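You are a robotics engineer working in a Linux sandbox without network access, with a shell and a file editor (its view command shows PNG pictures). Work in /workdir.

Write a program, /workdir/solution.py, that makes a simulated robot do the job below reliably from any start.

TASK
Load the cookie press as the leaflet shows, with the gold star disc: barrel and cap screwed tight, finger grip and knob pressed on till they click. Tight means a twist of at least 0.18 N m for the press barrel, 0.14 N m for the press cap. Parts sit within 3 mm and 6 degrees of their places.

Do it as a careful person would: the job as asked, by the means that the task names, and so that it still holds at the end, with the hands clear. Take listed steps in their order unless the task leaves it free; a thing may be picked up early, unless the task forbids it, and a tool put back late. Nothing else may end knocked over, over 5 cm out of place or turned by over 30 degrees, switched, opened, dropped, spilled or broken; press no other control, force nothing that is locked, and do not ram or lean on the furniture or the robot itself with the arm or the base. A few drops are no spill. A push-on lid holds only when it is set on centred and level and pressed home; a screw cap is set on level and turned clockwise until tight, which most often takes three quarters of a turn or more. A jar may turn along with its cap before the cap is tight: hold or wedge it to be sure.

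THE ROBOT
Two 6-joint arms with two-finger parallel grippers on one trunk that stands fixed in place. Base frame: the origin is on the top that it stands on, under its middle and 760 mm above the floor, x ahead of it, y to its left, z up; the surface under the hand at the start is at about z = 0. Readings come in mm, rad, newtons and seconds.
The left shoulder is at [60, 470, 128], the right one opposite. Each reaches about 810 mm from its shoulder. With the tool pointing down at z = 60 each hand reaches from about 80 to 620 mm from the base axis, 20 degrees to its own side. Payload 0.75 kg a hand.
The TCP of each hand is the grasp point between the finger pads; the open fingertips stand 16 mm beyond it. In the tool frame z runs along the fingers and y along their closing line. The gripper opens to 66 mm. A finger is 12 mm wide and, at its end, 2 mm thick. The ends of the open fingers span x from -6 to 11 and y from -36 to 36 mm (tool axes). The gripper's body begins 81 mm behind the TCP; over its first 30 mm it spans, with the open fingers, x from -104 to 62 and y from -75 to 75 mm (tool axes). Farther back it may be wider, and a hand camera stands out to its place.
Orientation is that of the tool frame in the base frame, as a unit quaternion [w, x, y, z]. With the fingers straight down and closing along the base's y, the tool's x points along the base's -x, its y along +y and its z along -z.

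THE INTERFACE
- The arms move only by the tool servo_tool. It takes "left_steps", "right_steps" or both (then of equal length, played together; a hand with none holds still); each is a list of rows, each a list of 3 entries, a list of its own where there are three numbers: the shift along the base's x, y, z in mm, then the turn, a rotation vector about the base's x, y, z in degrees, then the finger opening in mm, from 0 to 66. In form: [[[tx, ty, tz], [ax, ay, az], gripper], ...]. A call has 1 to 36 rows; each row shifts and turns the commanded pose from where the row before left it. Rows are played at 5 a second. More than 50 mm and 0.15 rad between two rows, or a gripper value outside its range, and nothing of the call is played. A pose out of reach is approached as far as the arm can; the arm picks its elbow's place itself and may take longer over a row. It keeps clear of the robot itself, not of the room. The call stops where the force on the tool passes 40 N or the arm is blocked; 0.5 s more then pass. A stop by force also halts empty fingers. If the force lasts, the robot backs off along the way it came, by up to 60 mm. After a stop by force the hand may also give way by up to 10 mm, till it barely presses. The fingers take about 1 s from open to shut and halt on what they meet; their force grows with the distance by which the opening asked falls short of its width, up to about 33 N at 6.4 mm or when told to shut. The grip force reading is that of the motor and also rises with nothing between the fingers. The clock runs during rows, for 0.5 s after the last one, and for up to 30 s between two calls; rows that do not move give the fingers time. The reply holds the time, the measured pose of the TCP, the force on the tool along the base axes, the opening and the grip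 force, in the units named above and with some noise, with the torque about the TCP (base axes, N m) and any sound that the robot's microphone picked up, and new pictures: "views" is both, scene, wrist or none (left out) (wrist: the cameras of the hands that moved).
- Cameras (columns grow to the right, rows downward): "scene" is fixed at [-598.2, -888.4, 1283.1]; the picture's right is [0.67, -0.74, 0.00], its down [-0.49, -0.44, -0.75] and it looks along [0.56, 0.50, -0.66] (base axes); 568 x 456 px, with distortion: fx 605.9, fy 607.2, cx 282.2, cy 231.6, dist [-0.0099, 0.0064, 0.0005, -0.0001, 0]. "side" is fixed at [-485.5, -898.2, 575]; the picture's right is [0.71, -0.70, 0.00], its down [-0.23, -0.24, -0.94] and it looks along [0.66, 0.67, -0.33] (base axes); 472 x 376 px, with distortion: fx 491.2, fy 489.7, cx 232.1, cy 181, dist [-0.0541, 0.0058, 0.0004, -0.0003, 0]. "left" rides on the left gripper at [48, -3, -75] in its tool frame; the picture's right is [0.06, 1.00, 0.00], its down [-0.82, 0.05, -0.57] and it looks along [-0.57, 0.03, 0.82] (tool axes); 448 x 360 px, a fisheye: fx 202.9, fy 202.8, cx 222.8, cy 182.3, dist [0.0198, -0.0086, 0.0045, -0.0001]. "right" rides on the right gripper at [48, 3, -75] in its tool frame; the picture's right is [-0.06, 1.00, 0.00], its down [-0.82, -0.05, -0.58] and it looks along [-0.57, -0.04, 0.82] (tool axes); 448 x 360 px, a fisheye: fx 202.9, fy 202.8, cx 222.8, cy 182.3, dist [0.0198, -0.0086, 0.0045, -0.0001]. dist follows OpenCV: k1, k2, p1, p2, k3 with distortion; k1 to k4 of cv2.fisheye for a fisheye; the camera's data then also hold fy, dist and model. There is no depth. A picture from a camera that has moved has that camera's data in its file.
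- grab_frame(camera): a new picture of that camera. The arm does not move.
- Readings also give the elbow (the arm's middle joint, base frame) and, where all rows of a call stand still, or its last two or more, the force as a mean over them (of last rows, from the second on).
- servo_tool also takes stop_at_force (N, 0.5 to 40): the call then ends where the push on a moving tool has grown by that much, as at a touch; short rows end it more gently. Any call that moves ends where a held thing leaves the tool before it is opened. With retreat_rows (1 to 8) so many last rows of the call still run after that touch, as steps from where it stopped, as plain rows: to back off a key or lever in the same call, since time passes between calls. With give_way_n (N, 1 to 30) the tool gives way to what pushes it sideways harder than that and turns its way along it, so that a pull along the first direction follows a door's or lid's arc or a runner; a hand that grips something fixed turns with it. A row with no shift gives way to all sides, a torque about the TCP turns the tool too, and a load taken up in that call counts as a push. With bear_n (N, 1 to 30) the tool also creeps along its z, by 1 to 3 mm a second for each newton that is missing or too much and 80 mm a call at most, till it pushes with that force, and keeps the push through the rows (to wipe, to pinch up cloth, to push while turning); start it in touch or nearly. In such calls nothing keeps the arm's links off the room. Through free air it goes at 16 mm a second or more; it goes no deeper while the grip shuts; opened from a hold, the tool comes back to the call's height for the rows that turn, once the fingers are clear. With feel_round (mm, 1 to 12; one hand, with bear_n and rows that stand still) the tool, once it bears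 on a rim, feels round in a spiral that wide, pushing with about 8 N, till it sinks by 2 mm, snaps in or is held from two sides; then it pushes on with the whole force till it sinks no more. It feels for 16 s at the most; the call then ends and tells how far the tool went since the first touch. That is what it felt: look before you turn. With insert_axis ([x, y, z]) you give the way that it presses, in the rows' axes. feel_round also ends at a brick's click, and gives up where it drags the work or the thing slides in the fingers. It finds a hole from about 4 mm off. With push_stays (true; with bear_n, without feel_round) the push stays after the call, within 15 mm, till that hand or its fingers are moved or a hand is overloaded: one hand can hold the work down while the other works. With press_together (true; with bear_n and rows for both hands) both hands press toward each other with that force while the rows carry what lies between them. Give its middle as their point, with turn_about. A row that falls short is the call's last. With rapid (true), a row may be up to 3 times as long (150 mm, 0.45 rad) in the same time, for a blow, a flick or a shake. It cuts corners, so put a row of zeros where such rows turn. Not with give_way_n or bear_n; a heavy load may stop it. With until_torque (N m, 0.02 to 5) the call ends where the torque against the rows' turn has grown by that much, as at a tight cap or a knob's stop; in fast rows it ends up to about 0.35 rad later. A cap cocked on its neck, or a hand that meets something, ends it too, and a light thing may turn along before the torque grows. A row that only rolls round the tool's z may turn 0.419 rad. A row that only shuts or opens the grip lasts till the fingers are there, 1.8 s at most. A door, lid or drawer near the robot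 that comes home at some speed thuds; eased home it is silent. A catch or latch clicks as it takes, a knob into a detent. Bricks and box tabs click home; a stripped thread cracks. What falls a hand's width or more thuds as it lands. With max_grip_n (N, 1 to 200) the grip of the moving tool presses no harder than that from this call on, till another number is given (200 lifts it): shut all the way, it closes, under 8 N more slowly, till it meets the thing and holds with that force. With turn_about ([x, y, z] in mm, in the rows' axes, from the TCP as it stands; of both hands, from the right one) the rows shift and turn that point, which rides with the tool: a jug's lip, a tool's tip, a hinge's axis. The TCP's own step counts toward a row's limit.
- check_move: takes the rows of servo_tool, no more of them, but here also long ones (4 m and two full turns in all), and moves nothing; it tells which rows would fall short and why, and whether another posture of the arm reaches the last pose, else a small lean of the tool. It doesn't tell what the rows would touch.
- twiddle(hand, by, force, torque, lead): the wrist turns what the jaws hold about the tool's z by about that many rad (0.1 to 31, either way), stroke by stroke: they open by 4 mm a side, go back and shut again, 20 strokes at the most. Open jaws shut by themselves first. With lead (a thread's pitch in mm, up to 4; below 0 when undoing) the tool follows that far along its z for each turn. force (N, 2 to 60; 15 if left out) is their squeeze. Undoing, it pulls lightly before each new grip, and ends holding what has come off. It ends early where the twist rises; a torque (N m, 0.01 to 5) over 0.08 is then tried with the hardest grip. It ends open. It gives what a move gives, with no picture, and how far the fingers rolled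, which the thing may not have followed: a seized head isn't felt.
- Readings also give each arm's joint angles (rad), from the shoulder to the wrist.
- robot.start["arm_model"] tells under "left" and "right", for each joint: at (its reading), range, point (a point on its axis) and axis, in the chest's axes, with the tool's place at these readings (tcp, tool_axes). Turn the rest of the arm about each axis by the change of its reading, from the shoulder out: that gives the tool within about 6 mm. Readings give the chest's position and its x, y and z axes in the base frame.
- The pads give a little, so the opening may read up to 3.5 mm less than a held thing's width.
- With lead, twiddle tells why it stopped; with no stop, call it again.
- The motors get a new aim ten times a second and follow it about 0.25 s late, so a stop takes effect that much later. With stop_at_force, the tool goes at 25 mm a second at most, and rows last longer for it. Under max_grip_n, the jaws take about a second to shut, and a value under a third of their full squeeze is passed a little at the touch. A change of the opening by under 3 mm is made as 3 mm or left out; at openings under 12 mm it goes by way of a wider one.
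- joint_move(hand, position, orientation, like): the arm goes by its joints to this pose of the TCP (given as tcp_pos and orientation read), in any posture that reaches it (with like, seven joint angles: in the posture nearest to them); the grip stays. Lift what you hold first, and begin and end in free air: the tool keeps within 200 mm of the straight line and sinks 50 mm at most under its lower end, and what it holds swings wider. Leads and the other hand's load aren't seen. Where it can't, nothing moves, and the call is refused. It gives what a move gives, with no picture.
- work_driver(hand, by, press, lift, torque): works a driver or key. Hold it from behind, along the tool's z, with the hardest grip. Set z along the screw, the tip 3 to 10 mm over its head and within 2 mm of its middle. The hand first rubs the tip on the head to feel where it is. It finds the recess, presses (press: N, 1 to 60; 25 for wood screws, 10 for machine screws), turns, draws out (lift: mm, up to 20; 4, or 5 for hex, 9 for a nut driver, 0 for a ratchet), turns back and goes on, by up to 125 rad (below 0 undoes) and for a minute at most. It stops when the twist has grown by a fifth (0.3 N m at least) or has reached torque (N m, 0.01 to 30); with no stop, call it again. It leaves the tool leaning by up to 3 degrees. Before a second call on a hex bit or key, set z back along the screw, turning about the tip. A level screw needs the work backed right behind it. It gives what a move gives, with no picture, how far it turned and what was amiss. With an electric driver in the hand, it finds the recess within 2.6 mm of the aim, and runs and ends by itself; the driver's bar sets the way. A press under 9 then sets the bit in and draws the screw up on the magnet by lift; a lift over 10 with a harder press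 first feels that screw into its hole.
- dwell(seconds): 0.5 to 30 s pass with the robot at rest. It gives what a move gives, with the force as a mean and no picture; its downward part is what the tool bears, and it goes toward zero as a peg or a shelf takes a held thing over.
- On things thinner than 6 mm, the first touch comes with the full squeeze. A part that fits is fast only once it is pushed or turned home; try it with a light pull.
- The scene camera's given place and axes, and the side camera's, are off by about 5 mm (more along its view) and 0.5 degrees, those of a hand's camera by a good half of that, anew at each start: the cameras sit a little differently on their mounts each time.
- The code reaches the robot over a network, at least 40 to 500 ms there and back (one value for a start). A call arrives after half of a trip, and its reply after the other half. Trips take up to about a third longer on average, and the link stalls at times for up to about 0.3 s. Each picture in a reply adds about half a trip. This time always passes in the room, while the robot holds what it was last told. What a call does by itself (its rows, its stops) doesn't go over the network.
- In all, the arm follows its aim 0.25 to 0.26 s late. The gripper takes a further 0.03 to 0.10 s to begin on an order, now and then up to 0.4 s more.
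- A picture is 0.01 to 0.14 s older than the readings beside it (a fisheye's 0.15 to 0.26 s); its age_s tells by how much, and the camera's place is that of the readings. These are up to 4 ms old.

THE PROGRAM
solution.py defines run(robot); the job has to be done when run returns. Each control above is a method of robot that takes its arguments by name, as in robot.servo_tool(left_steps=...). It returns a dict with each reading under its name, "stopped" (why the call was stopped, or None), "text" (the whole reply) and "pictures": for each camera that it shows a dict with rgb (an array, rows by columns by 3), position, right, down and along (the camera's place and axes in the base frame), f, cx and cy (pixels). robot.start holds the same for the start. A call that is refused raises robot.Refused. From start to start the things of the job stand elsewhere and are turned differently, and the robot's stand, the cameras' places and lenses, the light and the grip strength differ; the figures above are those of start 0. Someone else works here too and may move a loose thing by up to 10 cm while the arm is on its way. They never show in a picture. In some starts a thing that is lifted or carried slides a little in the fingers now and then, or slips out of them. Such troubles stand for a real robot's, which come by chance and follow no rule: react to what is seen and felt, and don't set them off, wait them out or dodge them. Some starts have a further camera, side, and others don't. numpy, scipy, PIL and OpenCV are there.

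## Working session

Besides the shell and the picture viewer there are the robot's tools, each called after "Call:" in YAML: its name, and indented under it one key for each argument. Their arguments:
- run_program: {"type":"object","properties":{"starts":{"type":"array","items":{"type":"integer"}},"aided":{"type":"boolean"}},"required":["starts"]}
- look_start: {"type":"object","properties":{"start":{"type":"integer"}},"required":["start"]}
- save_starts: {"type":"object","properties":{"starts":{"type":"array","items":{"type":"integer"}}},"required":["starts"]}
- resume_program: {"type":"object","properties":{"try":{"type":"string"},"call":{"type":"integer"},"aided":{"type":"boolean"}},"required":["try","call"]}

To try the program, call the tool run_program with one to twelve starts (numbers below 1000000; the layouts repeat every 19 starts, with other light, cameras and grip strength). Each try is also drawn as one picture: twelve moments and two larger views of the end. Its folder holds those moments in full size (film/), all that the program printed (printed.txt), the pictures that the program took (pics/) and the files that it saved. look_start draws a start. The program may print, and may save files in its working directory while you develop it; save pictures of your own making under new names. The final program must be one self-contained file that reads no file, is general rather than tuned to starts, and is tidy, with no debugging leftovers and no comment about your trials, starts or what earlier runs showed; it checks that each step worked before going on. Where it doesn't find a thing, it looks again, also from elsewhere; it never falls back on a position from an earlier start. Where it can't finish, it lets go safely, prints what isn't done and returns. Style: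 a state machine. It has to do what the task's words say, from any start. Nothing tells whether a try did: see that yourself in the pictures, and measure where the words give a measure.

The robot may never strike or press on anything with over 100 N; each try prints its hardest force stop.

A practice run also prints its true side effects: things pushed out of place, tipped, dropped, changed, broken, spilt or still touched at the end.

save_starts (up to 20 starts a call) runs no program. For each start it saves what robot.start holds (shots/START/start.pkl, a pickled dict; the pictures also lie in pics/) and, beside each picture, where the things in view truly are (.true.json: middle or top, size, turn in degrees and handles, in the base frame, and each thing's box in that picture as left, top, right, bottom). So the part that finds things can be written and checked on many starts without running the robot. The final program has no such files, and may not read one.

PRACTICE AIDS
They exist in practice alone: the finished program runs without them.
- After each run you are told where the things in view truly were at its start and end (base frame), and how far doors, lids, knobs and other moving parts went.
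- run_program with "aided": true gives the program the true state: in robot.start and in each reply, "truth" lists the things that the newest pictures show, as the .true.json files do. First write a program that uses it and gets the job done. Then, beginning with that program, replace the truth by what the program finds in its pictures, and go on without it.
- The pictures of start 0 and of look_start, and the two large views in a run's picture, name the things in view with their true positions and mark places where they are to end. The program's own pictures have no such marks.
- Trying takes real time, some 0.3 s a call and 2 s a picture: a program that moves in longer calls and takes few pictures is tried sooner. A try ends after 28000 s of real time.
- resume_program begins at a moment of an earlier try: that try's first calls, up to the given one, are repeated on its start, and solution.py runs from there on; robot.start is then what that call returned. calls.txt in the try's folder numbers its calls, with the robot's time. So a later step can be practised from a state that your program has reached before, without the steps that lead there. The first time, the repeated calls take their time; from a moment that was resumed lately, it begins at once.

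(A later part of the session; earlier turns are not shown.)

```bash
cd /workdir && ls -la . src dev && wc -l src/* && cat build.sh
```

```text
.:
total 140
drwxr-xr-x 10 agent agent  4096 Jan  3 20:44 .
drwxr-xr-x 22 root  root   4096 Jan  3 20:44 ..
drwxr-xr-x  2 agent agent  4096 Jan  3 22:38 __pycache__
-rwxr-xr-x  1 agent agent   290 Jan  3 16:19 build.sh
drwxr-xr-x  3 agent agent  4096 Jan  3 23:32 dev
-rw-r--r--  1 agent agent   732 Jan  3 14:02 mont.py
drwxr-xr-x  2 agent agent  4096 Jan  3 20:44 pics
drwxr-xr-x 39 agent agent  4096 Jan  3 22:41 runs
drwxr-xr-x 21 agent agent  4096 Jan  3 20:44 shots
-rw-r--r--  1 agent agent   172 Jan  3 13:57 show.py
-rw-r--r--  1 agent agent 82558 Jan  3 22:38 solution.py
drwxr-xr-x  2 agent agent  4096 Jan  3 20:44 src
drwxr-xr-x  3 agent agent  4096 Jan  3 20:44 start0
-rw-r--r--  1 agent agent   193 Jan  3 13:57 truth.py
drwxr-xr-x  2 agent agent  4096 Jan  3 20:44 v

dev:
total 528
drwxr-xr-x  3 agent agent   4096 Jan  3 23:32 .
drwxr-xr-x 10 agent agent   4096 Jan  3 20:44 ..
-rw-r--r--  1 agent agent   1633 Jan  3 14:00 base0.py
-rw-r--r--  1 agent agent    897 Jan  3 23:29 bias.py
-rw-r--r--  1 agent agent   4069 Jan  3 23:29 bundle.py
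-rw-r--r--  1 agent agent    617 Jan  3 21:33 crop.py
-rwxr-xr-x  1 agent agent    270 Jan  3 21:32 dbg.sh
-rw-r--r--  1 agent agent   1624 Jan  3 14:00 e1.py
-rw-r--r--  1 agent agent    999 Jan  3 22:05 e10.py
-rw-r--r--  1 agent agent     48 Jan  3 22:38 e11.py
-rw-r--r--  1 agent agent   1489 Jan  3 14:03 e2.py
-rw-r--r--  1 agent agent   1922 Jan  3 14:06 e3.py
-rw-r--r--  1 agent agent   1519 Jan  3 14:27 e4.py
-rw-r--r--  1 agent agent   1168 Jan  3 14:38 e5.py
-rw-r--r--  1 agent agent   1295 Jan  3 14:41 e6.py
-rw-r--r--  1 agent agent   6647 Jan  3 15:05 e7.py
-rw-r--r--  1 agent agent   1879 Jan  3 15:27 e8.py
-rw-r--r--  1 agent agent   5188 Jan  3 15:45 e9.py
-rw-r--r--  1 agent agent   7365 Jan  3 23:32 hook.py
-rw-r--r--  1 agent agent   1308 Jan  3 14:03 kin.py
-rw-r--r--  1 agent agent   4563 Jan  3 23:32 lib.py
-rw-r--r--  1 agent agent   1348 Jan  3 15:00 p1.py
-rw-r--r--  1 agent agent   6084 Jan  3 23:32 p10.py
-rw-r--r--  1 agent agent   1245 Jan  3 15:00 p2.py
-rw-r--r--  1 agent agent    980 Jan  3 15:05 p3.py
-rw-r--r--  1 agent agent    288 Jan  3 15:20 p4.py
-rw-r--r--  1 agent agent   1834 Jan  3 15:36 p5.py
-rw-r--r--  1 agent agent    596 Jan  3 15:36 p6.py
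-rw-r--r--  1 agent agent   4477 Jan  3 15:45 p7.py
-rw-r--r--  1 agent agent   3966 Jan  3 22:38 p8.py
-rw-r--r--  1 agent agent   2529 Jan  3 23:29 p9.py
-rw-r--r--  1 agent agent    664 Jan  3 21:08 pics.py
-rw-r--r--  1 agent agent   7814 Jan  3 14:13 poses0.pkl
-rw-r--r--  1 agent agent 222344 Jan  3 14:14 poses1.pkl
-rw-r--r--  1 agent agent   1211 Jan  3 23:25 replay.py
drwxr-xr-x  2 agent agent   4096 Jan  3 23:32 src_v1
-rw-r--r--  1 agent agent    320 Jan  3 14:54 sub.py
-rw-r--r--  1 agent agent    669 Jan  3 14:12 t1.py
-rw-r--r--  1 agent agent   1728 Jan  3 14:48 t10.py
-rw-r--r--  1 agent agent   1671 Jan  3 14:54 t11.py
-rw-r--r--  1 agent agent    395 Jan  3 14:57 t12.py
-rw-r--r--  1 agent agent   1518 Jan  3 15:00 t13.py
-rw-r--r--  1 agent agent    341 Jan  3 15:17 t14.py
-rw-r--r--  1 agent agent    798 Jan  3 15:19 t15.py
-rw-r--r--  1 agent agent    483 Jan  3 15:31 t16.py
-rw-r--r--  1 agent agent    905 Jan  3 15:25 t17.py
-rw-r--r--  1 agent agent    793 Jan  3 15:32 t18.py
-rw-r--r--  1 agent agent   1475 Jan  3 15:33 t19.py
-rw-r--r--  1 agent agent   1246 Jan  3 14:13 t2.py
-rw-r--r--  1 agent agent    710 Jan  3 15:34 t20.py
-rw-r--r--  1 agent agent    538 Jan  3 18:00 t21.py
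-rw-r--r--  1 agent agent    688 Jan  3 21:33 t22.py
-rw-r--r--  1 agent agent    615 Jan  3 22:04 t23.py
-rw-r--r--  1 agent agent    559 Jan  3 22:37 t24.py
-rw-r--r--  1 agent agent    549 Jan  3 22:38 t25.py
-rw-r--r--  1 agent agent    574 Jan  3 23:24 t26.py
-rw-r--r--  1 agent agent    472 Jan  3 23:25 t27.py
-rw-r--r--  1 agent agent   1200 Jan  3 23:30 t28.py
-rw-r--r--  1 agent agent    557 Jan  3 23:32 t29.py
-rw-r--r--  1 agent agent   4233 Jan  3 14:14 t3.py
-rw-r--r--  1 agent agent   2183 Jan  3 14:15 t4.py
-rw-r--r--  1 agent agent   2680 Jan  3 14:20 t5.py
-rw-r--r--  1 agent agent   1112 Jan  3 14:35 t6.py
-rw-r--r--  1 agent agent    685 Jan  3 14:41 t7.py
-rw-r--r--  1 agent agent    920 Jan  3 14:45 t8.py
-rw-r--r--  1 agent agent    535 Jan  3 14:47 t9.py
-rw-r--r--  1 agent agent   3303 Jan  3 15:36 trace.py
-rw-r--r--  1 agent agent  10779 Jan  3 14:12 vis0.py

src:
total 104
drwxr-xr-x  2 agent agent  4096 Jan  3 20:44 .
drwxr-xr-x 10 agent agent  4096 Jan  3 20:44 ..
-rw-r--r--  1 agent agent  3489 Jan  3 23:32 a_geometry.py
-rw-r--r--  1 agent agent  9100 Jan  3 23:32 b_shapes.py
-rw-r--r--  1 agent agent  5065 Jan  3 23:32 c_picture.py
-rw-r--r--  1 agent agent 13050 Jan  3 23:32 d_arm.py
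-rw-r--r--  1 agent agent 14726 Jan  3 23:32 e_world.py
-rw-r--r--  1 agent agent  8486 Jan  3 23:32 f_search.py
-rw-r--r--  1 agent agent  6293 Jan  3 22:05 g_plan.py
-rw-r--r--  1 agent agent 19261 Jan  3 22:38 h_job.py
  124 src/a_geometry.py
  171 src/b_shapes.py
   92 src/c_picture.py
  264 src/d_arm.py
  294 src/e_world.py
  143 src/f_search.py
  117 src/g_plan.py
  434 src/h_job.py
 1639 total
#!/bin/bash
cd /workdir
if [ -z "$1" ]; then cat src/*.py > solution.py; else cat src/*.py dev/hook.py dev/$1.py > solution.py; if [ -z "$2" ]; then echo "RESUME = None" >> solution.py; else echo "RESUME = '$2'" >> solution.py; fi; fi
python3 -m py_compile solution.py && wc -l solution.py
```

```bash
cd /workdir && cat src/a_*.py src/b_*.py
```

```text
"""Load the cookie press: star disc, barrel, dough, plunger, cap, finger grip, knob.

The hand cameras do all the measuring. Outlines of the board, the parts and the fingers are matched
to the pictures, and one Kalman filter turns the matches into the places of the parts and the errors
of the two arms. A state machine (Job) then fetches, fits and checks one part after the other.
Lengths are in mm, angles in rad, poses are 4 x 4 matrices in the base frame.
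"""
from collections import namedtuple
from enum import Enum
from heapq import heappop, heappush

import cv2
import numpy as np
from scipy.spatial.transform import Rotation

UP = np.array([0.0, 0.0, 1.0])
DEG = np.pi / 180
BOARD_TOP = 12.0


class Trouble(Exception):
    """A step did not work out."""


# ---------------------------------------------------------------- geometry

def unit(v):
    return v / np.maximum(np.linalg.norm(v, axis=-1, keepdims=True), 1e-12)


def turn(vector):
    return cv2.Rodrigues(np.asarray(vector, float))[0]


def turn_of(matrix):
    return Rotation.from_matrix(matrix).as_rotvec()


def pose(position=(0, 0, 0), axes=np.eye(3)):
    result = np.eye(4)
    result[:3, :3], result[:3, 3] = axes, position
    return result


def inverse(frame):
    return pose(-frame[:3, 3] @ frame[:3, :3], frame[:3, :3].T)


def apply(frame, points):
    return np.asarray(points, float) @ frame[:3, :3].T + frame[:3, 3]


def shifted(frame, by):
    return pose(by) @ frame


def turned_about(point, vector):
    return pose(point, turn(vector)) @ pose(-np.asarray(point))


def offset(six):
    """The pose given by a shift and a rotation vector."""
    return pose(six[:3], turn(six[3:]))


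def difference(goal, frame):
    """Shift and rotation vector that lead from frame to goal."""
    return np.r_[goal[:3, 3] - frame[:3, 3], turn_of(goal[:3, :3] @ frame[:3, :3].T)]


def twists(point, axes=np.eye(3)):
    """Motions of space, taken at the origin, for shifts along and turns about axes through point."""
    return np.block([[axes, np.cross(point, axes.T).T], [np.zeros((3, 3)), axes]])


def tilt(frame):
    return np.arccos(np.clip(frame[2, 2], -1, 1))


def righting(frame):
    """The least turn that sets a frame's z upright."""
    return turn(unit(np.cross(frame[:3, 2], UP)) * tilt(frame))


def heading(vector):
    return np.arctan2(vector[1], vector[0])


def wrapped(angle, period=2 * np.pi):
    return (angle + period / 2) % period - period / 2


def tool_axes(yaw, lean=0.0):
    """Fingers down, camera facing along yaw, fingertips swung forward by lean."""
    return turn(UP * yaw) @ turn([0, -lean, 0]) @ np.diag([-1.0, 1.0, -1.0])


def squared_up(matrix):
    left, _, right = np.linalg.svd(matrix)
    return left @ right


class Belief:
    """One Gaussian estimate over all unknowns, handed out in blocks."""

    def __init__(self):
        self.mean = np.zeros(0)
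        self.cov = np.zeros((0, 0))

    def add(self, sigma):
        block = slice(len(self.mean), len(self.mean) + len(sigma))
        self.mean = np.pad(self.mean, (0, len(sigma)))
        self.cov = np.pad(self.cov, (0, len(sigma)))
        self.fade(block, 0.0, sigma)
        return block

    def fade(self, block, kept, sigma):
        """Forget a block in part; sigma is its spread once it is wholly forgotten."""
        self.mean[block] *= kept
        self.cov[block] *= kept
        self.cov[:, block] *= kept
        self.cov[block, block] += (1 - kept ** 2) * np.diag(np.square(sigma))


# ---------------------------------------------------------------- shapes
# An outline has one row for each point: position, tangent, outward normal, and how clearly it shows.
# A hull has one row for each cylinder that bounds the shape: radius, bottom and top.

def arc(centre, radius, start, end, count):
    angles = np.linspace(start, end, count)
    return np.c_[np.cos(angles), np.sin(angles)] * radius + centre


def rings(*circles):
    return np.vstack([np.c_[arc((0, 0), radius, 0, 330 * DEG, 12), np.full(12, height)] for radius, height in circles])


def point_symmetric(*arcs):
    return np.vstack(arcs + tuple(-a for a in arcs))


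def placed(where, outline):
    axes = where[:3, :3].T
    return np.c_[apply(where, outline[:, :3]), outline[:, 3:6] @ axes, outline[:, 6:9] @ axes, outline[:, 9]]


class Lathe:
    """A turned part, from its (radius, height) profile taken counter-clockwise.

    creases are corners that show even where both their faces are seen; faint ones often don't show.
    """
    CELLS = 4

    def __init__(self, profile, creases=(), faint=()):
        self.profile = np.array(profile, float)
        self.creases, self.faint = creases, faint
        self.radius, self.height = self.profile.max(0)
        self.corners = rings(*(corner for corner in profile if corner[0]))
        self.hull = np.array([(max(a[0], b[0]), a[1], b[1]) for a, b in zip(profile, profile[1:]) if b[1] > a[1]])
        grid = np.zeros((int(self.height * self.CELLS) + 3, int(self.radius * self.CELLS) + 3), np.uint8)
        cv2.fillPoly(grid, [np.round(self.profile * self.CELLS * 8).astype(np.int32)], 1, shift=3)
        self.solid = cv2.erode(grid, np.ones((3, 3), np.uint8)) > 0

    def contains(self, points):
        column = (np.hypot(points[..., 0], points[..., 1]) * self.CELLS + 0.5).astype(int)
        row = (points[..., 2] * self.CELLS + 0.5).astype(int)
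        rows, columns = self.solid.shape
        return self.solid[np.clip(row, 0, rows - 1), np.minimum(column, columns - 1)] & (row >= 0)

    def outline(self, eye, step):
        runs = np.roll(self.profile, -1, 0) - self.profile
        normals = unit(runs[:, ::-1] * [1, -1])
        distance, bearing = np.hypot(eye[0], eye[1]), heading(eye)
        rows = [np.zeros((0, 10))]

        def sweep(angles, place, tangent, normal, faint):
            out = np.c_[np.cos(angles), np.sin(angles), 0 * angles]
            lifted = [out * v[..., :1] + UP * v[..., 1:] for v in (place, tangent, normal)]
            if not tangent.any():
                lifted[1] = np.cross(UP, out)
            rows.append(np.c_[np.hstack(lifted), np.where(faint, 0.2, 1 + 0 * angles)])

        for i, corner in enumerate(self.profile):
            before, after = normals[i - 1], normals[i]
            if corner[0] > 0 and before[0] * after[1] > before[1] * after[0]:
                count = max(16, int(2 * np.pi * corner[0] / step))
                angles = (np.arange(count) + 0.5) * 2 * np.pi / count
                to_eye = np.c_[distance * np.cos(angles), eye[2] + 0 * angles] - corner
                faces = (to_eye @ before > 0) * 1 + (to_eye @ after > 0)
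                seen = (faces == 1) | ((faces == 2) & (i in self.creases))
                sweep(bearing + angles[seen], corner, np.zeros(2), unit(before + after),
                      (i in self.faint) | (faces[seen] == 2))
            if after[0] > 1e-6:
                cosine = (corner[0] - after[1] * (eye[2] - corner[1]) / after[0]) / distance
                count = max(1, int(np.linalg.norm(runs[i]) / step))
                places = corner + runs[i] * (np.arange(count)[:, None] + 0.5) / count
                for side in (-1, 1) if abs(cosine) < 1 else ():
                    sweep(np.full(count, bearing + side * np.arccos(cosine)), places, unit(runs[i]), after,
                          i in self.faint)
        return np.vstack(rows)


class Prism:
    """A flat part, from its plan taken counter-clockwise."""
    CELLS = 2

    def __init__(self, plan, height, top_only=False):
        self.plan, self.height, self.top_only = np.array(plan, float), height, top_only
        self.radius = np.linalg.norm(self.plan, axis=1).max()
        grid = np.zeros((int(2 * (self.radius + 2) * self.CELLS),) * 2, np.uint8)
        cv2.fillPoly(grid, [np.round((self.plan + self.radius + 2) * self.CELLS * 8).astype(np.int32)], 1, shift=3)
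        self.solid = cv2.erode(grid, np.ones((3, 3), np.uint8)) > 0

    def contains(self, points):
        cell = np.clip(((points[..., :2] + self.radius + 2) * self.CELLS + 0.5).astype(int), 0, len(self.solid) - 1)
        return self.solid[cell[..., 1], cell[..., 0]] & (abs(points[..., 2] - self.height / 2) < self.height / 2 - 0.2)

    def outline(self, eye, step):
        rows = []
        for corner, run in zip(self.plan, np.roll(self.plan, -1, 0) - self.plan):
            count = max(1, int(np.linalg.norm(run) / step))
            places = corner + run * (np.arange(count)[:, None] + 0.5) / count
            normal = unit(run[::-1] * [1, -1])
            top = self.top_only or ((eye[:2] - corner) @ normal > 0) != (eye[2] > self.height)
            rest = np.r_[self.height * top, unit(run), 0, normal * 0.7, 0.7 if top else -0.7, 1]
            rows.append(np.c_[places, np.tile(rest, (count, 1))])
        return np.vstack(rows)


class Winged(Lathe):
    """A ring with two wings, the ends of a bar that lies flush with its top."""

    def __init__(self, bore, hub, height, bar):
        super().__init__([(bore, 0), (hub, 0), (hub, height), (bore, height)])
        self.hub, self.bar, self.lift = hub, bar, UP * (height - bar.height)
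        self.radius, self.hull = bar.radius, np.array([(bar.radius, 0, height)])
        self.corners = np.vstack([self.corners, np.c_[bar.plan, np.full(len(bar.plan), height)]])

    def beyond_hub(self, points):
        return np.hypot(points[..., 0], points[..., 1]) > self.hub - 0.5

    def contains(self, points):
        return super().contains(points) | (self.bar.contains(points - self.lift) & self.beyond_hub(points))

    def outline(self, eye, step):
        ring, wings = super().outline(eye, step), placed(pose(self.lift), self.bar.outline(eye - self.lift, step))
        joined = self.bar.contains(ring[:, :3] - self.lift - UP)
        return np.vstack([ring[~(joined & self.beyond_hub(ring))], wings[self.beyond_hub(wings)]])


BOARD_HALF = np.array([249.75, 129.5])
BOARD = Prism(point_symmetric(arc(BOARD_HALF - 14, 14, 0, 90 * DEG, 5),
                              arc((BOARD_HALF - 14) * [-1, 1], 14, 90 * DEG, np.pi, 5)), BOARD_TOP, top_only=True)
FOOT = Lathe([(31.5, 0), (33.8, 0), (29.5, 12.6), (29.3, 26.8), (26.3, 26.8), (26.3, 13.4), (21.7, 13.4), (21.7, 11.6),
              (26, 11.6)], creases=(3, 4), faint=(6, 7))
DISC = Lathe([(0, 0), (24.6, 0), (24.6, 1.8), (0, 1.8)])
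DOUGH = Lathe([(0, 0), (18.2, 0), (21, 4), (21, 74), (18.2, 78), (0, 78)])
PLUNGER = Lathe([(0, 0), (21.8, 0), (22.4, 3.3), (22.4, 8.1), (5, 8.1), (5, 107.7), (0, 107.7)], creases=(5,))
BARREL = Lathe([(23.8, 0), (25.3, 0), (25.3, 115), (23.8, 115)], creases=(3,), faint=(0, 1))
CAP = Lathe([(0, 0), (29.1, 0), (29.1, 12.8), (26.8, 15.5), (11, 15.5), (11, 27.1), (10.2, 28), (6, 28), (6, 15),
             (0, 15)], creases=(7,))
GRIP = Winged(11.8, 16.3, 10.6, Prism(point_symmetric(arc((38.4, 0), 9.75, -90 * DEG, 90 * DEG, 7)), 4.5))
KNOB = Lathe([(0, 0), (10.3, 0), (10.6, 11.6), (17.2, 17), (17.8, 18.6), (17.8, 26.8), (16.8, 28.2), (9.9, 31.3),
              (0, 32)])

# One finger as the hand's camera sees it, in the tool frame, with y counted from its pad.
FINGER = np.array([(20, 90, -75), (27, 32, -52), (16.88, 23.21, -30), (8.45, 0.29, 16.55), (-1.39, 0.03, 15.76),
                   (-25.46, 6.65, -50), (-32, 8, -80), (-32, 90, -90)])
PINCH = np.array([3.0, 0.0, 12.0])                # where the pads meet a part, near the fingertips
FINGERTIP = np.array([(8.45, 0, 16.6), (-1.4, 0, 16.0)])
FINGER_EDGES = ((2, 0.35, 0.95, 14), (3, 0.2, 0.8, 4), (4, 0.05, 0.85, 20))


def on_finger(points, side, width):
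    return (points + [0, width / 2, 0]) * [1, side, 1]


def finger_outline(side, width):
    corners, rows = on_finger(FINGER, side, width), []
    for i, start, end, count in FINGER_EDGES:
        run = corners[i + 1] - corners[i]
        places = corners[i] + run * np.linspace(start, end, count)[:, None]
        rows.append(np.c_[places, np.tile(np.r_[unit(run), 0, 0, 0, 1], (count, 1))])
    return np.vstack(rows)


def hand_spheres(width):
    """Spheres (centre and radius, in the tool frame) that stand for the hand."""
    finger = np.array([(3.5, 0, 11, 5.5), (2.5, 3, 2, 8), (1, 7, -12, 12), (-1, 13, -30, 18), (-2, 20, -56, 26)])
    fingers = [np.c_[on_finger(finger[:, :3], side, width), finger[:, 3]] for side in (-1, 1)]
    rail = [(x, y, -104, 25) for x in (-15, 15) for y in (-52, -26, 0, 26, 52)]
    mounts = [(x, y, z, 22) for x, z in ((-84, -108), (-58, -102), (-60, -135), (42, -92), (42, -120)) for y in (-10, 10)]
    return np.vstack(fingers + [rail, mounts, [(0, 0, -145, 45), (0, 0, -195, 45)]])
```

```bash
cd /workdir && cat src/c_*.py src/d_*.py
```

```text
# ---------------------------------------------------------------- pictures

class Picture:
    """A fisheye picture; its colour is split into lightness, redness and yellowness on a log scale."""
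    IMAGE_CIRCLE = 218
    GAMMA = 2.0
    CHANNELS = np.float32([(0.25, 0.5, 0.25), (1, -1, 0), (-1.5, 2.5, -1)]).T / GAMMA

    def __init__(self, data, arm):
        self.arm = arm
        self.focal = np.array([data["f"], data["fy"]])
        self.centre = np.array([data["cx"], data["cy"]])
        self.dist = np.r_[np.asarray(data["dist"], float)[::-1], 1]
        self.light = cv2.GaussianBlur((np.asarray(data["rgb"], np.float32) + 15) ** self.GAMMA, (0, 0), 0.6)
        self.colour = np.log(self.light) @ self.CHANNELS
        rows, columns = np.indices(self.light.shape[:2])
        self.usable = np.hypot(columns - self.centre[0], rows - self.centre[1]) < self.IMAGE_CIRCLE
        self.usable[:3] = self.usable[-3:] = self.usable[:, :3] = self.usable[:, -3:] = False
        self.camera = self.clear = None
        self.locate()

    def locate(self):
        """Take the camera's pose from the arm's present estimate, and mask the fingers."""
        self.camera = self.arm.camera
        mask = np.zeros(self.usable.shape, np.uint8)
        for side in (-1, 1):
            corners = apply(self.arm.pose, on_finger(FINGER, side, self.arm.width))
            border = np.linspace(corners, np.roll(corners, -1, 0), 8, axis=1).reshape(-1, 3)
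            cv2.fillPoly(mask, [np.round(self.project(border)).astype(np.int32)], 1)
        self.clear = self.usable & (cv2.dilate(mask, np.ones((7, 7), np.uint8)) == 0)

    def project(self, points):
        points = apply(inverse(self.camera), points)
        across = np.hypot(points[..., 0], points[..., 1]) + 1e-9
        angle = np.arctan2(across, points[..., 2])
        spread = angle * np.polyval(self.dist, np.minimum(angle, 1.4) ** 2)
        return points[..., :2] * (spread / across)[..., None] * self.focal + self.centre

    def trace(self, outline):
        """The pixels of an outline and its normals there."""
        pixels = self.project(outline[:, :3])
        return pixels, unit(self.project(outline[:, :3] + 0.1 * outline[:, 3:6]) - pixels)[:, ::-1] * [1, -1]

    def rays(self, pixels):
        flat = (pixels - self.centre) / self.focal
        angle = spread = np.linalg.norm(flat, axis=-1, keepdims=True) + 1e-12
        for _ in range(5):
            angle = spread / np.polyval(self.dist, angle ** 2)
        return np.concatenate([flat * np.sin(angle) / spread, np.cos(angle)], -1) @ self.camera[:3, :3].T

    @staticmethod
    def sample(pixels, image):
        grid = pixels.reshape(-1, pixels.shape[-2], 2).astype(np.float32)
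        values = cv2.remap(image, grid, None, cv2.INTER_LINEAR, borderMode=cv2.BORDER_REPLICATE)
        return values.reshape(pixels.shape[:-1] + image.shape[2:])

    def shows(self, pixels):
        cell = np.clip(np.round(pixels).astype(int), 0, np.array(self.clear.shape[::-1]) - 1)
        return self.clear[cell[..., 1], cell[..., 0]]

    def edge_strength(self, pixels, normals, reach, weights):
        """How strong an edge is at each half pixel along the normals, to the reach on either side."""
        steps = np.arange(-2 * reach - 2, 2 * reach + 3) / 2
        line = pixels[:, None] + normals[:, None] * steps[:, None]
        along = normals[:, None, ::-1] * [1, -1]
        profile = sum(self.sample(line + along * side, self.light) for side in (-1.2, 0, 1.2))
        change = (profile[:, 4:] - profile[:, :-4]) / np.exp(np.log(profile).mean(1, keepdims=True))
        return np.linalg.norm(change @ self.CHANNELS * weights, axis=-1)

    def find_edges(self, pixels, normals, slide, reach, weights):
        """Slide an outline onto the picture's edges, then snap each point to the best edge within reach.

        Returns how far each point went along its normal, and the strength of its edge.
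        """
        span = int(1.5 * slide + reach) + 2
        strength = self.edge_strength(pixels, normals, span, weights)
        points = np.arange(len(pixels))
        steps = np.arange(-int(slide), int(slide) + 1)
        slides = np.stack(np.meshgrid(steps, steps), -1).reshape(-1, 2)
        support = np.tanh(strength / 0.2)[points, np.round(2 * (slides @ normals.T + span)).astype(int)].mean(1)
        best = slides[np.argmax(support * (1 - 0.2 * np.square(slides).sum(1) / max(slide, 1) ** 2))]
        away = np.arange(1, strength.shape[1] - 1) / 2 - span - (normals @ best)[:, None]
        inner = strength[:, 1:-1]
        peaks = (inner >= strength[:, :-2]) & (inner > strength[:, 2:]) & (abs(away) <= reach) & (inner > 0.04)
        merit = peaks * inner * np.exp(-0.5 * (away / (0.8 * reach)) ** 2)
        peak = merit.argmax(1) + 1
        before, at, after = (strength[points, peak + i] for i in (-1, 0, 1))
        moved = peak / 2 - span + 0.25 * (before - after) / np.minimum(before - 2 * at + after, -1e-9)
        found = merit.max(1) > 0
        return np.where(found, moved, 0), np.where(found, at, 0)


# ---------------------------------------------------------------- arms

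class Arm:
    """One arm: its kinematics with the errors that the pictures reveal, and its soft, sticky joints."""
    JOINTS = [0, 1, 3, 4, 5, 6]
    STIFFNESS = np.array([70.0, 240.0, 280.0, 65.0, 70.0, 10.0])           # N m / rad
    SLACK = np.array([2.2, 9.5, 4.5, 2.2, 2.2, 2.0]) / 1000                 # half of each joint's dead band
    FINEST_STEP = np.array([0.5, 1.5, 1.5, 1.0, 1.0, 4.0]) / 1000
    TURN_COST = np.array([0, 12, 8, 0, 0, 0])
    DRIFT = np.r_[[0.5] * 3, [0.1 * DEG] * 3]                               # what the error model leaves out

    def __init__(self, link, side, belief):
        self.link, self.side, self.belief = link, side, belief
        start = link.reading
        model, chest = start["arm_model"][side], np.asarray(start["chest position"], float)
        self.rest = np.array(model["at"])[self.JOINTS]
        self.limits = np.array(model["range"])[self.JOINTS]
        self.points = np.array(model["point"])[self.JOINTS] + chest
        self.axes = unit(np.array(model["axis"])[self.JOINTS])
        self.tool = pose(model["tcp"] + chest, squared_up(np.array(model["tool_axes"]).T))
        self.shoulder = self.points[1]
        camera = start["pictures"][side]
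        camera_axes = squared_up(np.array([camera["right"], camera["down"], camera["along"]]).T)
        self.mount = inverse(self.read_pose()) @ pose(camera["position"], camera_axes)
        self.joint_error = belief.add([2.3 * DEG] * 6)
        self.sag = belief.add([0.001, 0.002, 0.003, 0.004, 0.007, 0.001])
        self.base_error = belief.add([4, 4, 4, 0.4 * DEG, 0.4 * DEG, 0])
        self.drift = belief.add(self.DRIFT)
        self.mount_error = belief.add([3.0] * 3 + [0.35 * DEG] * 3)
        self.angles = self.read_angles()
        self.aim = self.solve(pose(self.reading("tcp_pos"), tool_axes(0)), self.angles, self.chain)
        self.way, self.droop = np.zeros(6), self.aim - self.angles
        self.opening = 66.0
        self.held, self.anchored = None, False

    # -- readings

    def reading(self, name):
        return self.link.reading[f"{self.side}_{name}"]

    @property
    def width(self):
        return self.reading("gripper_width")

    @property
    def push(self):
        """The upward force on the tool, the joints' friction included."""
        return self.reading("ft_force")[2]

    @property
    def twist(self):
        """The torque against a clockwise turn of the tool."""
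        return self.reading("wrist_torque")[2]

    def picture(self):
        return Picture(self.link.robot.grab_frame(camera=self.side)["pictures"][self.side], self)

    def read_pose(self):
        return pose(self.reading("tcp_pos"), Rotation.from_quat(np.roll(self.reading("orientation"), -1)).as_matrix())

    def read_angles(self):
        """The joint readings, sharpened by the steadier reading of the tool."""
        angles = np.array(self.reading("joint angles"))[self.JOINTS]
        trust = np.r_[[1 / 0.1] * 3, [1 / 0.0007] * 3]
        rows = np.vstack([self.jacobian(angles) * trust[:, None], np.eye(6) / 0.0008])
        misfit = np.r_[difference(self.read_pose(), self.chain(angles)[0]) * trust, np.zeros(6)]
        return angles + np.linalg.lstsq(rows, misfit, rcond=None)[0]

    def update(self):
        angles = self.read_angles()
        gone = abs(angles - self.angles) @ [1, 1, 1, 0.5, 0.5, 0.2]
        self.belief.fade(self.drift, np.exp(-gone / 0.8), self.DRIFT)
        self.angles = angles

    # -- kinematics

    def chain(self, angles):
        """Pose of the tool, and place and axis of each joint, as the robot itself reckons them."""
        frame, points, axes = np.eye(4), [], []
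        for point, axis, angle in zip(self.points, self.axes, angles - self.rest):
            points.append(apply(frame, point))
            axes.append(frame[:3, :3] @ axis)
            frame = frame @ turned_about(point, axis * angle)
        return frame @ self.tool, np.array(points), np.array(axes)

    def jacobian(self, angles):
        tool, points, axes = self.chain(angles)
        return np.vstack([np.cross(axes, tool[:3, 3] - points).T, axes.T])

    def weight_torques(self, angles):
        tool, points, axes = self.chain(angles)
        masses = [(points[1:3].mean(0), 1), (points[[2, 4]].mean(0), 2), (apply(tool, [-10, 0, -130]), 5)]
        return sum(np.sum(np.cross(place - points, -0.0078 * UP) * axes, 1) * (np.arange(6) <= last)
                   for place, last in masses)

    def true_chain(self, angles):
        mean = self.belief.mean
        tool, points, axes = self.chain(angles + mean[self.joint_error] + mean[self.sag] * self.weight_torques(angles))
        base = pose(self.shoulder) @ offset(mean[self.base_error]) @ pose(-self.shoulder)
        return base @ tool @ offset(mean[self.drift]), apply(base, points), axes @ base[:3, :3].T

    @property
    def pose(self):
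        return self.true_chain(self.angles)[0]

    def sensitivity(self):
        """How the tool moves with each unknown of the belief."""
        tool, points, axes = self.true_chain(self.angles)
        result = np.zeros((6, len(self.belief.mean)))
        result[:, self.joint_error] = np.vstack([np.cross(points, axes).T, axes.T])
        result[:, self.sag] = result[:, self.joint_error] * self.weight_torques(self.angles)
        result[:, self.base_error] = twists(self.shoulder)
        result[:, self.drift] = twists(tool[:3, 3], tool[:3, :3])
        return result

    @property
    def camera(self):
        return self.pose @ self.mount @ offset(self.belief.mean[self.mount_error])

    def camera_sensitivity(self):
        camera, result = self.camera, self.sensitivity()
        result[:, self.mount_error] = twists(camera[:3, 3], camera[:3, :3])
        return result

    def solve(self, goal, angles, chain=None):
        """Joint readings that bring the tool to the goal, or None."""
        for _ in range(25):
            tool, points, axes = (chain or self.true_chain)(angles)
            error = difference(goal, tool)
            if abs(error[:3]).max() < 0.02 and abs(error[3:]).max() < 1e-4:
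                return angles
            step = np.linalg.solve(np.vstack([np.cross(axes, tool[:3, 3] - points).T, axes.T]), error)
            angles = angles + step / max(1, abs(step).max() / 0.5)
        return None

    def posture(self, goal):
        """A comfortable posture for the goal, off the joints' ends and the wrist's singularity, or None."""
        wrist = apply(goal, [0, 0, -200]) - self.shoulder
        if np.linalg.norm(wrist) > 615:
            return None
        swing = wrapped(heading(wrist) - heading(self.points[4] - self.shoulder)) * np.sign(self.axes[0, 2])
        seed = np.array([self.rest[0] + swing, 0.1, 1.5, 0.0, 1.2, 0.0])
        tool, _, axes = self.chain(seed)
        seed[5] = difference(goal, tool)[3:] @ axes[5]
        angles = self.solve(goal, seed)
        if angles is None:
            return None
        angles[5] = wrapped(angles[5])
        inside = np.all(angles > self.limits[:, 0] + 0.12) and np.all(angles < self.limits[:, 1] - 0.12)
        return angles if inside and angles[2] > 0.4 and angles[4] > 0.25 and abs(angles[3]) < 1.4 else None

    def spheres(self, angles, width):
        """Spheres that stand for the hand and the forearm."""
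        tool, points, _ = self.true_chain(angles)
        hand = hand_spheres(width)
        forearm = np.linspace(points[4], points[2], 8)[1:]
        return np.vstack([np.c_[apply(tool, hand[:, :3]), hand[:, 3]], np.c_[forearm, np.full(len(forearm), 38)]])

    # -- motion

    def play(self, aims, rests=1, **options):
        """Run the joints' aim through the given values."""
        rows = []
        for aim in aims:
            step = difference(self.chain(aim)[0], self.chain(self.aim)[0])
            pieces = int(max(np.linalg.norm(step[:3]) / 48, np.linalg.norm(step[3:]) / 0.145)) + 1
            rows += [[(step[:3] / pieces).tolist(), (step[3:] / pieces / DEG).tolist(), self.opening]] * pieces
            self.aim = aim
        rows += [[[0, 0, 0], [0, 0, 0], self.opening]] * rests
        for first in range(0, len(rows), 36):
            stopped = self.link.servo(**{f"{self.side}_steps": rows[first:first + 36]}, **options)
            if stopped:
                self.aim, self.way = self.angles + self.droop, np.zeros(6)
                raise Trouble(f"the {self.side} arm {stopped}")

    def follow(self, path):
        """Take the joints through a path of readings, crossing a joint's dead band where it turns round."""
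        reached, aims = self.angles, []
        for angles in path:
            self.way = np.where(abs(angles - reached) > self.FINEST_STEP, np.sign(angles - reached), self.way)
            reached = np.where(self.way * (angles - reached) > 0, angles, reached)
            aims.append(reached + self.droop + self.way * self.SLACK)
        self.play(aims)

    def line(self, start, end, shares):
        """Joint readings along a straight line of the TCP, the tool turning as the joints have it."""
        first, last = (self.true_chain(angles)[0][:3, 3] for angles in (start, end))
        for share in shares:
            between = start + share * (end - start)
            exact = self.solve(pose(first + share * (last - first), self.true_chain(between)[0][:3, :3]), between)
            yield between if exact is None else exact

    def glide(self, goal, speed=150.0):
        """Go straight to the goal, easing in and out."""
        way = difference(goal, self.pose)
        end = self.solve(goal, self.angles) if np.linalg.norm(way[3:]) < 0.5 else self.posture(goal)
        if end is None:
            raise Trouble(f"the {self.side} hand can't reach its goal")
        count = int(1.5 * max(5 * np.linalg.norm(way[:3]) / speed, abs(end - self.angles).max() / 0.13)) + 2
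        self.follow(list(self.line(self.angles, end, (1 - np.cos(np.pi * np.arange(1, count + 1) / count)) / 2)))
        self.weigh()

    def weigh(self):
        """Note how far the joints hang behind their aim in free air."""
        self.droop = self.aim - self.way * self.SLACK - self.angles

    def creep(self, goal, point):
        """A small step toward the goal that is exact sideways at a point of the tool.

        The shoulder and the elbow have wide dead bands, so they turn round only where that pays.
        """
        tool, points, axes = self.true_chain(self.angles)
        weight = 1 / np.array([0.15, 0.15, 0.4, 0.4 * DEG, 0.4 * DEG, 1.0 * DEG])
        rows = np.vstack([np.cross(axes, apply(tool, point) - points).T, axes.T]) * weight[:, None]
        error = difference(goal @ pose(point), tool @ pose(point)) * [0.8, 0.8, 1, 1, 1, 1]
        rows, wanted = np.vstack([rows, np.eye(6) / 0.02]), np.r_[error * weight, np.zeros(6)]
        steps = [np.linalg.lstsq(rows * [1, shoulder, elbow, 1, 1, 1], wanted, rcond=None)[0].round(6)
                 for shoulder in (0, 1) for elbow in (0, 1)]
        step = min(steps, key=lambda step: np.sum((rows @ step - wanted) ** 2) + (step * self.way < 0) @ self.TURN_COST)
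        way = np.where(step == 0, self.way, np.sign(step))
        aim = self.aim + step + (way - self.way) * self.SLACK * [0.5, 1, 1, 0.5, 0.5, 0.5]
        self.way = way
        self.play([aim])

    def lean_on(self, goals, point, force):
        """Go through the goals while a point of the tool pushes straight down with so many newtons."""
        aims, reached = [], self.angles
        for goal in goals:
            angles = self.solve(goal, reached)
            if angles is None:
                raise Trouble(f"the {self.side} hand can't reach its goal")
            tool, points, axes = self.true_chain(angles)
            bend = np.cross(axes, apply(tool, point) - points) @ (-UP * force / 1000) / self.STIFFNESS
            wanted = angles + bend - (aims[-1] if aims else self.aim) + self.droop + self.way * self.SLACK
            self.way = np.where(abs(wanted) > self.FINEST_STEP, np.sign(wanted), self.way)
            aims.append(angles + bend + self.droop + self.way * self.SLACK)
            reached = angles
        self.play(aims)

    def miss(self, goal, point):
        return apply(goal, point) - apply(self.pose, point)

    def grip(self, opening, force=None):
        self.opening = float(opening)
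        self.play([], rests=3, **({} if force is None else {"max_grip_n": force}))


class Link:
    """The robot's controls; keeps the newest readings and the sounds heard."""

    def __init__(self, robot):
        self.robot, self.reading, self.arms, self.heard = robot, robot.start, [], ""

    def servo(self, **arguments):
        try:
            self.reading = self.robot.servo_tool(**arguments)
        except self.robot.Refused as refusal:
            raise Trouble(f"a move was refused: {refusal}") from refusal
        self.heard += " " + str(self.reading.get("heard", ""))
        for arm in self.arms:
            arm.update()
        return self.reading["stopped"]
```

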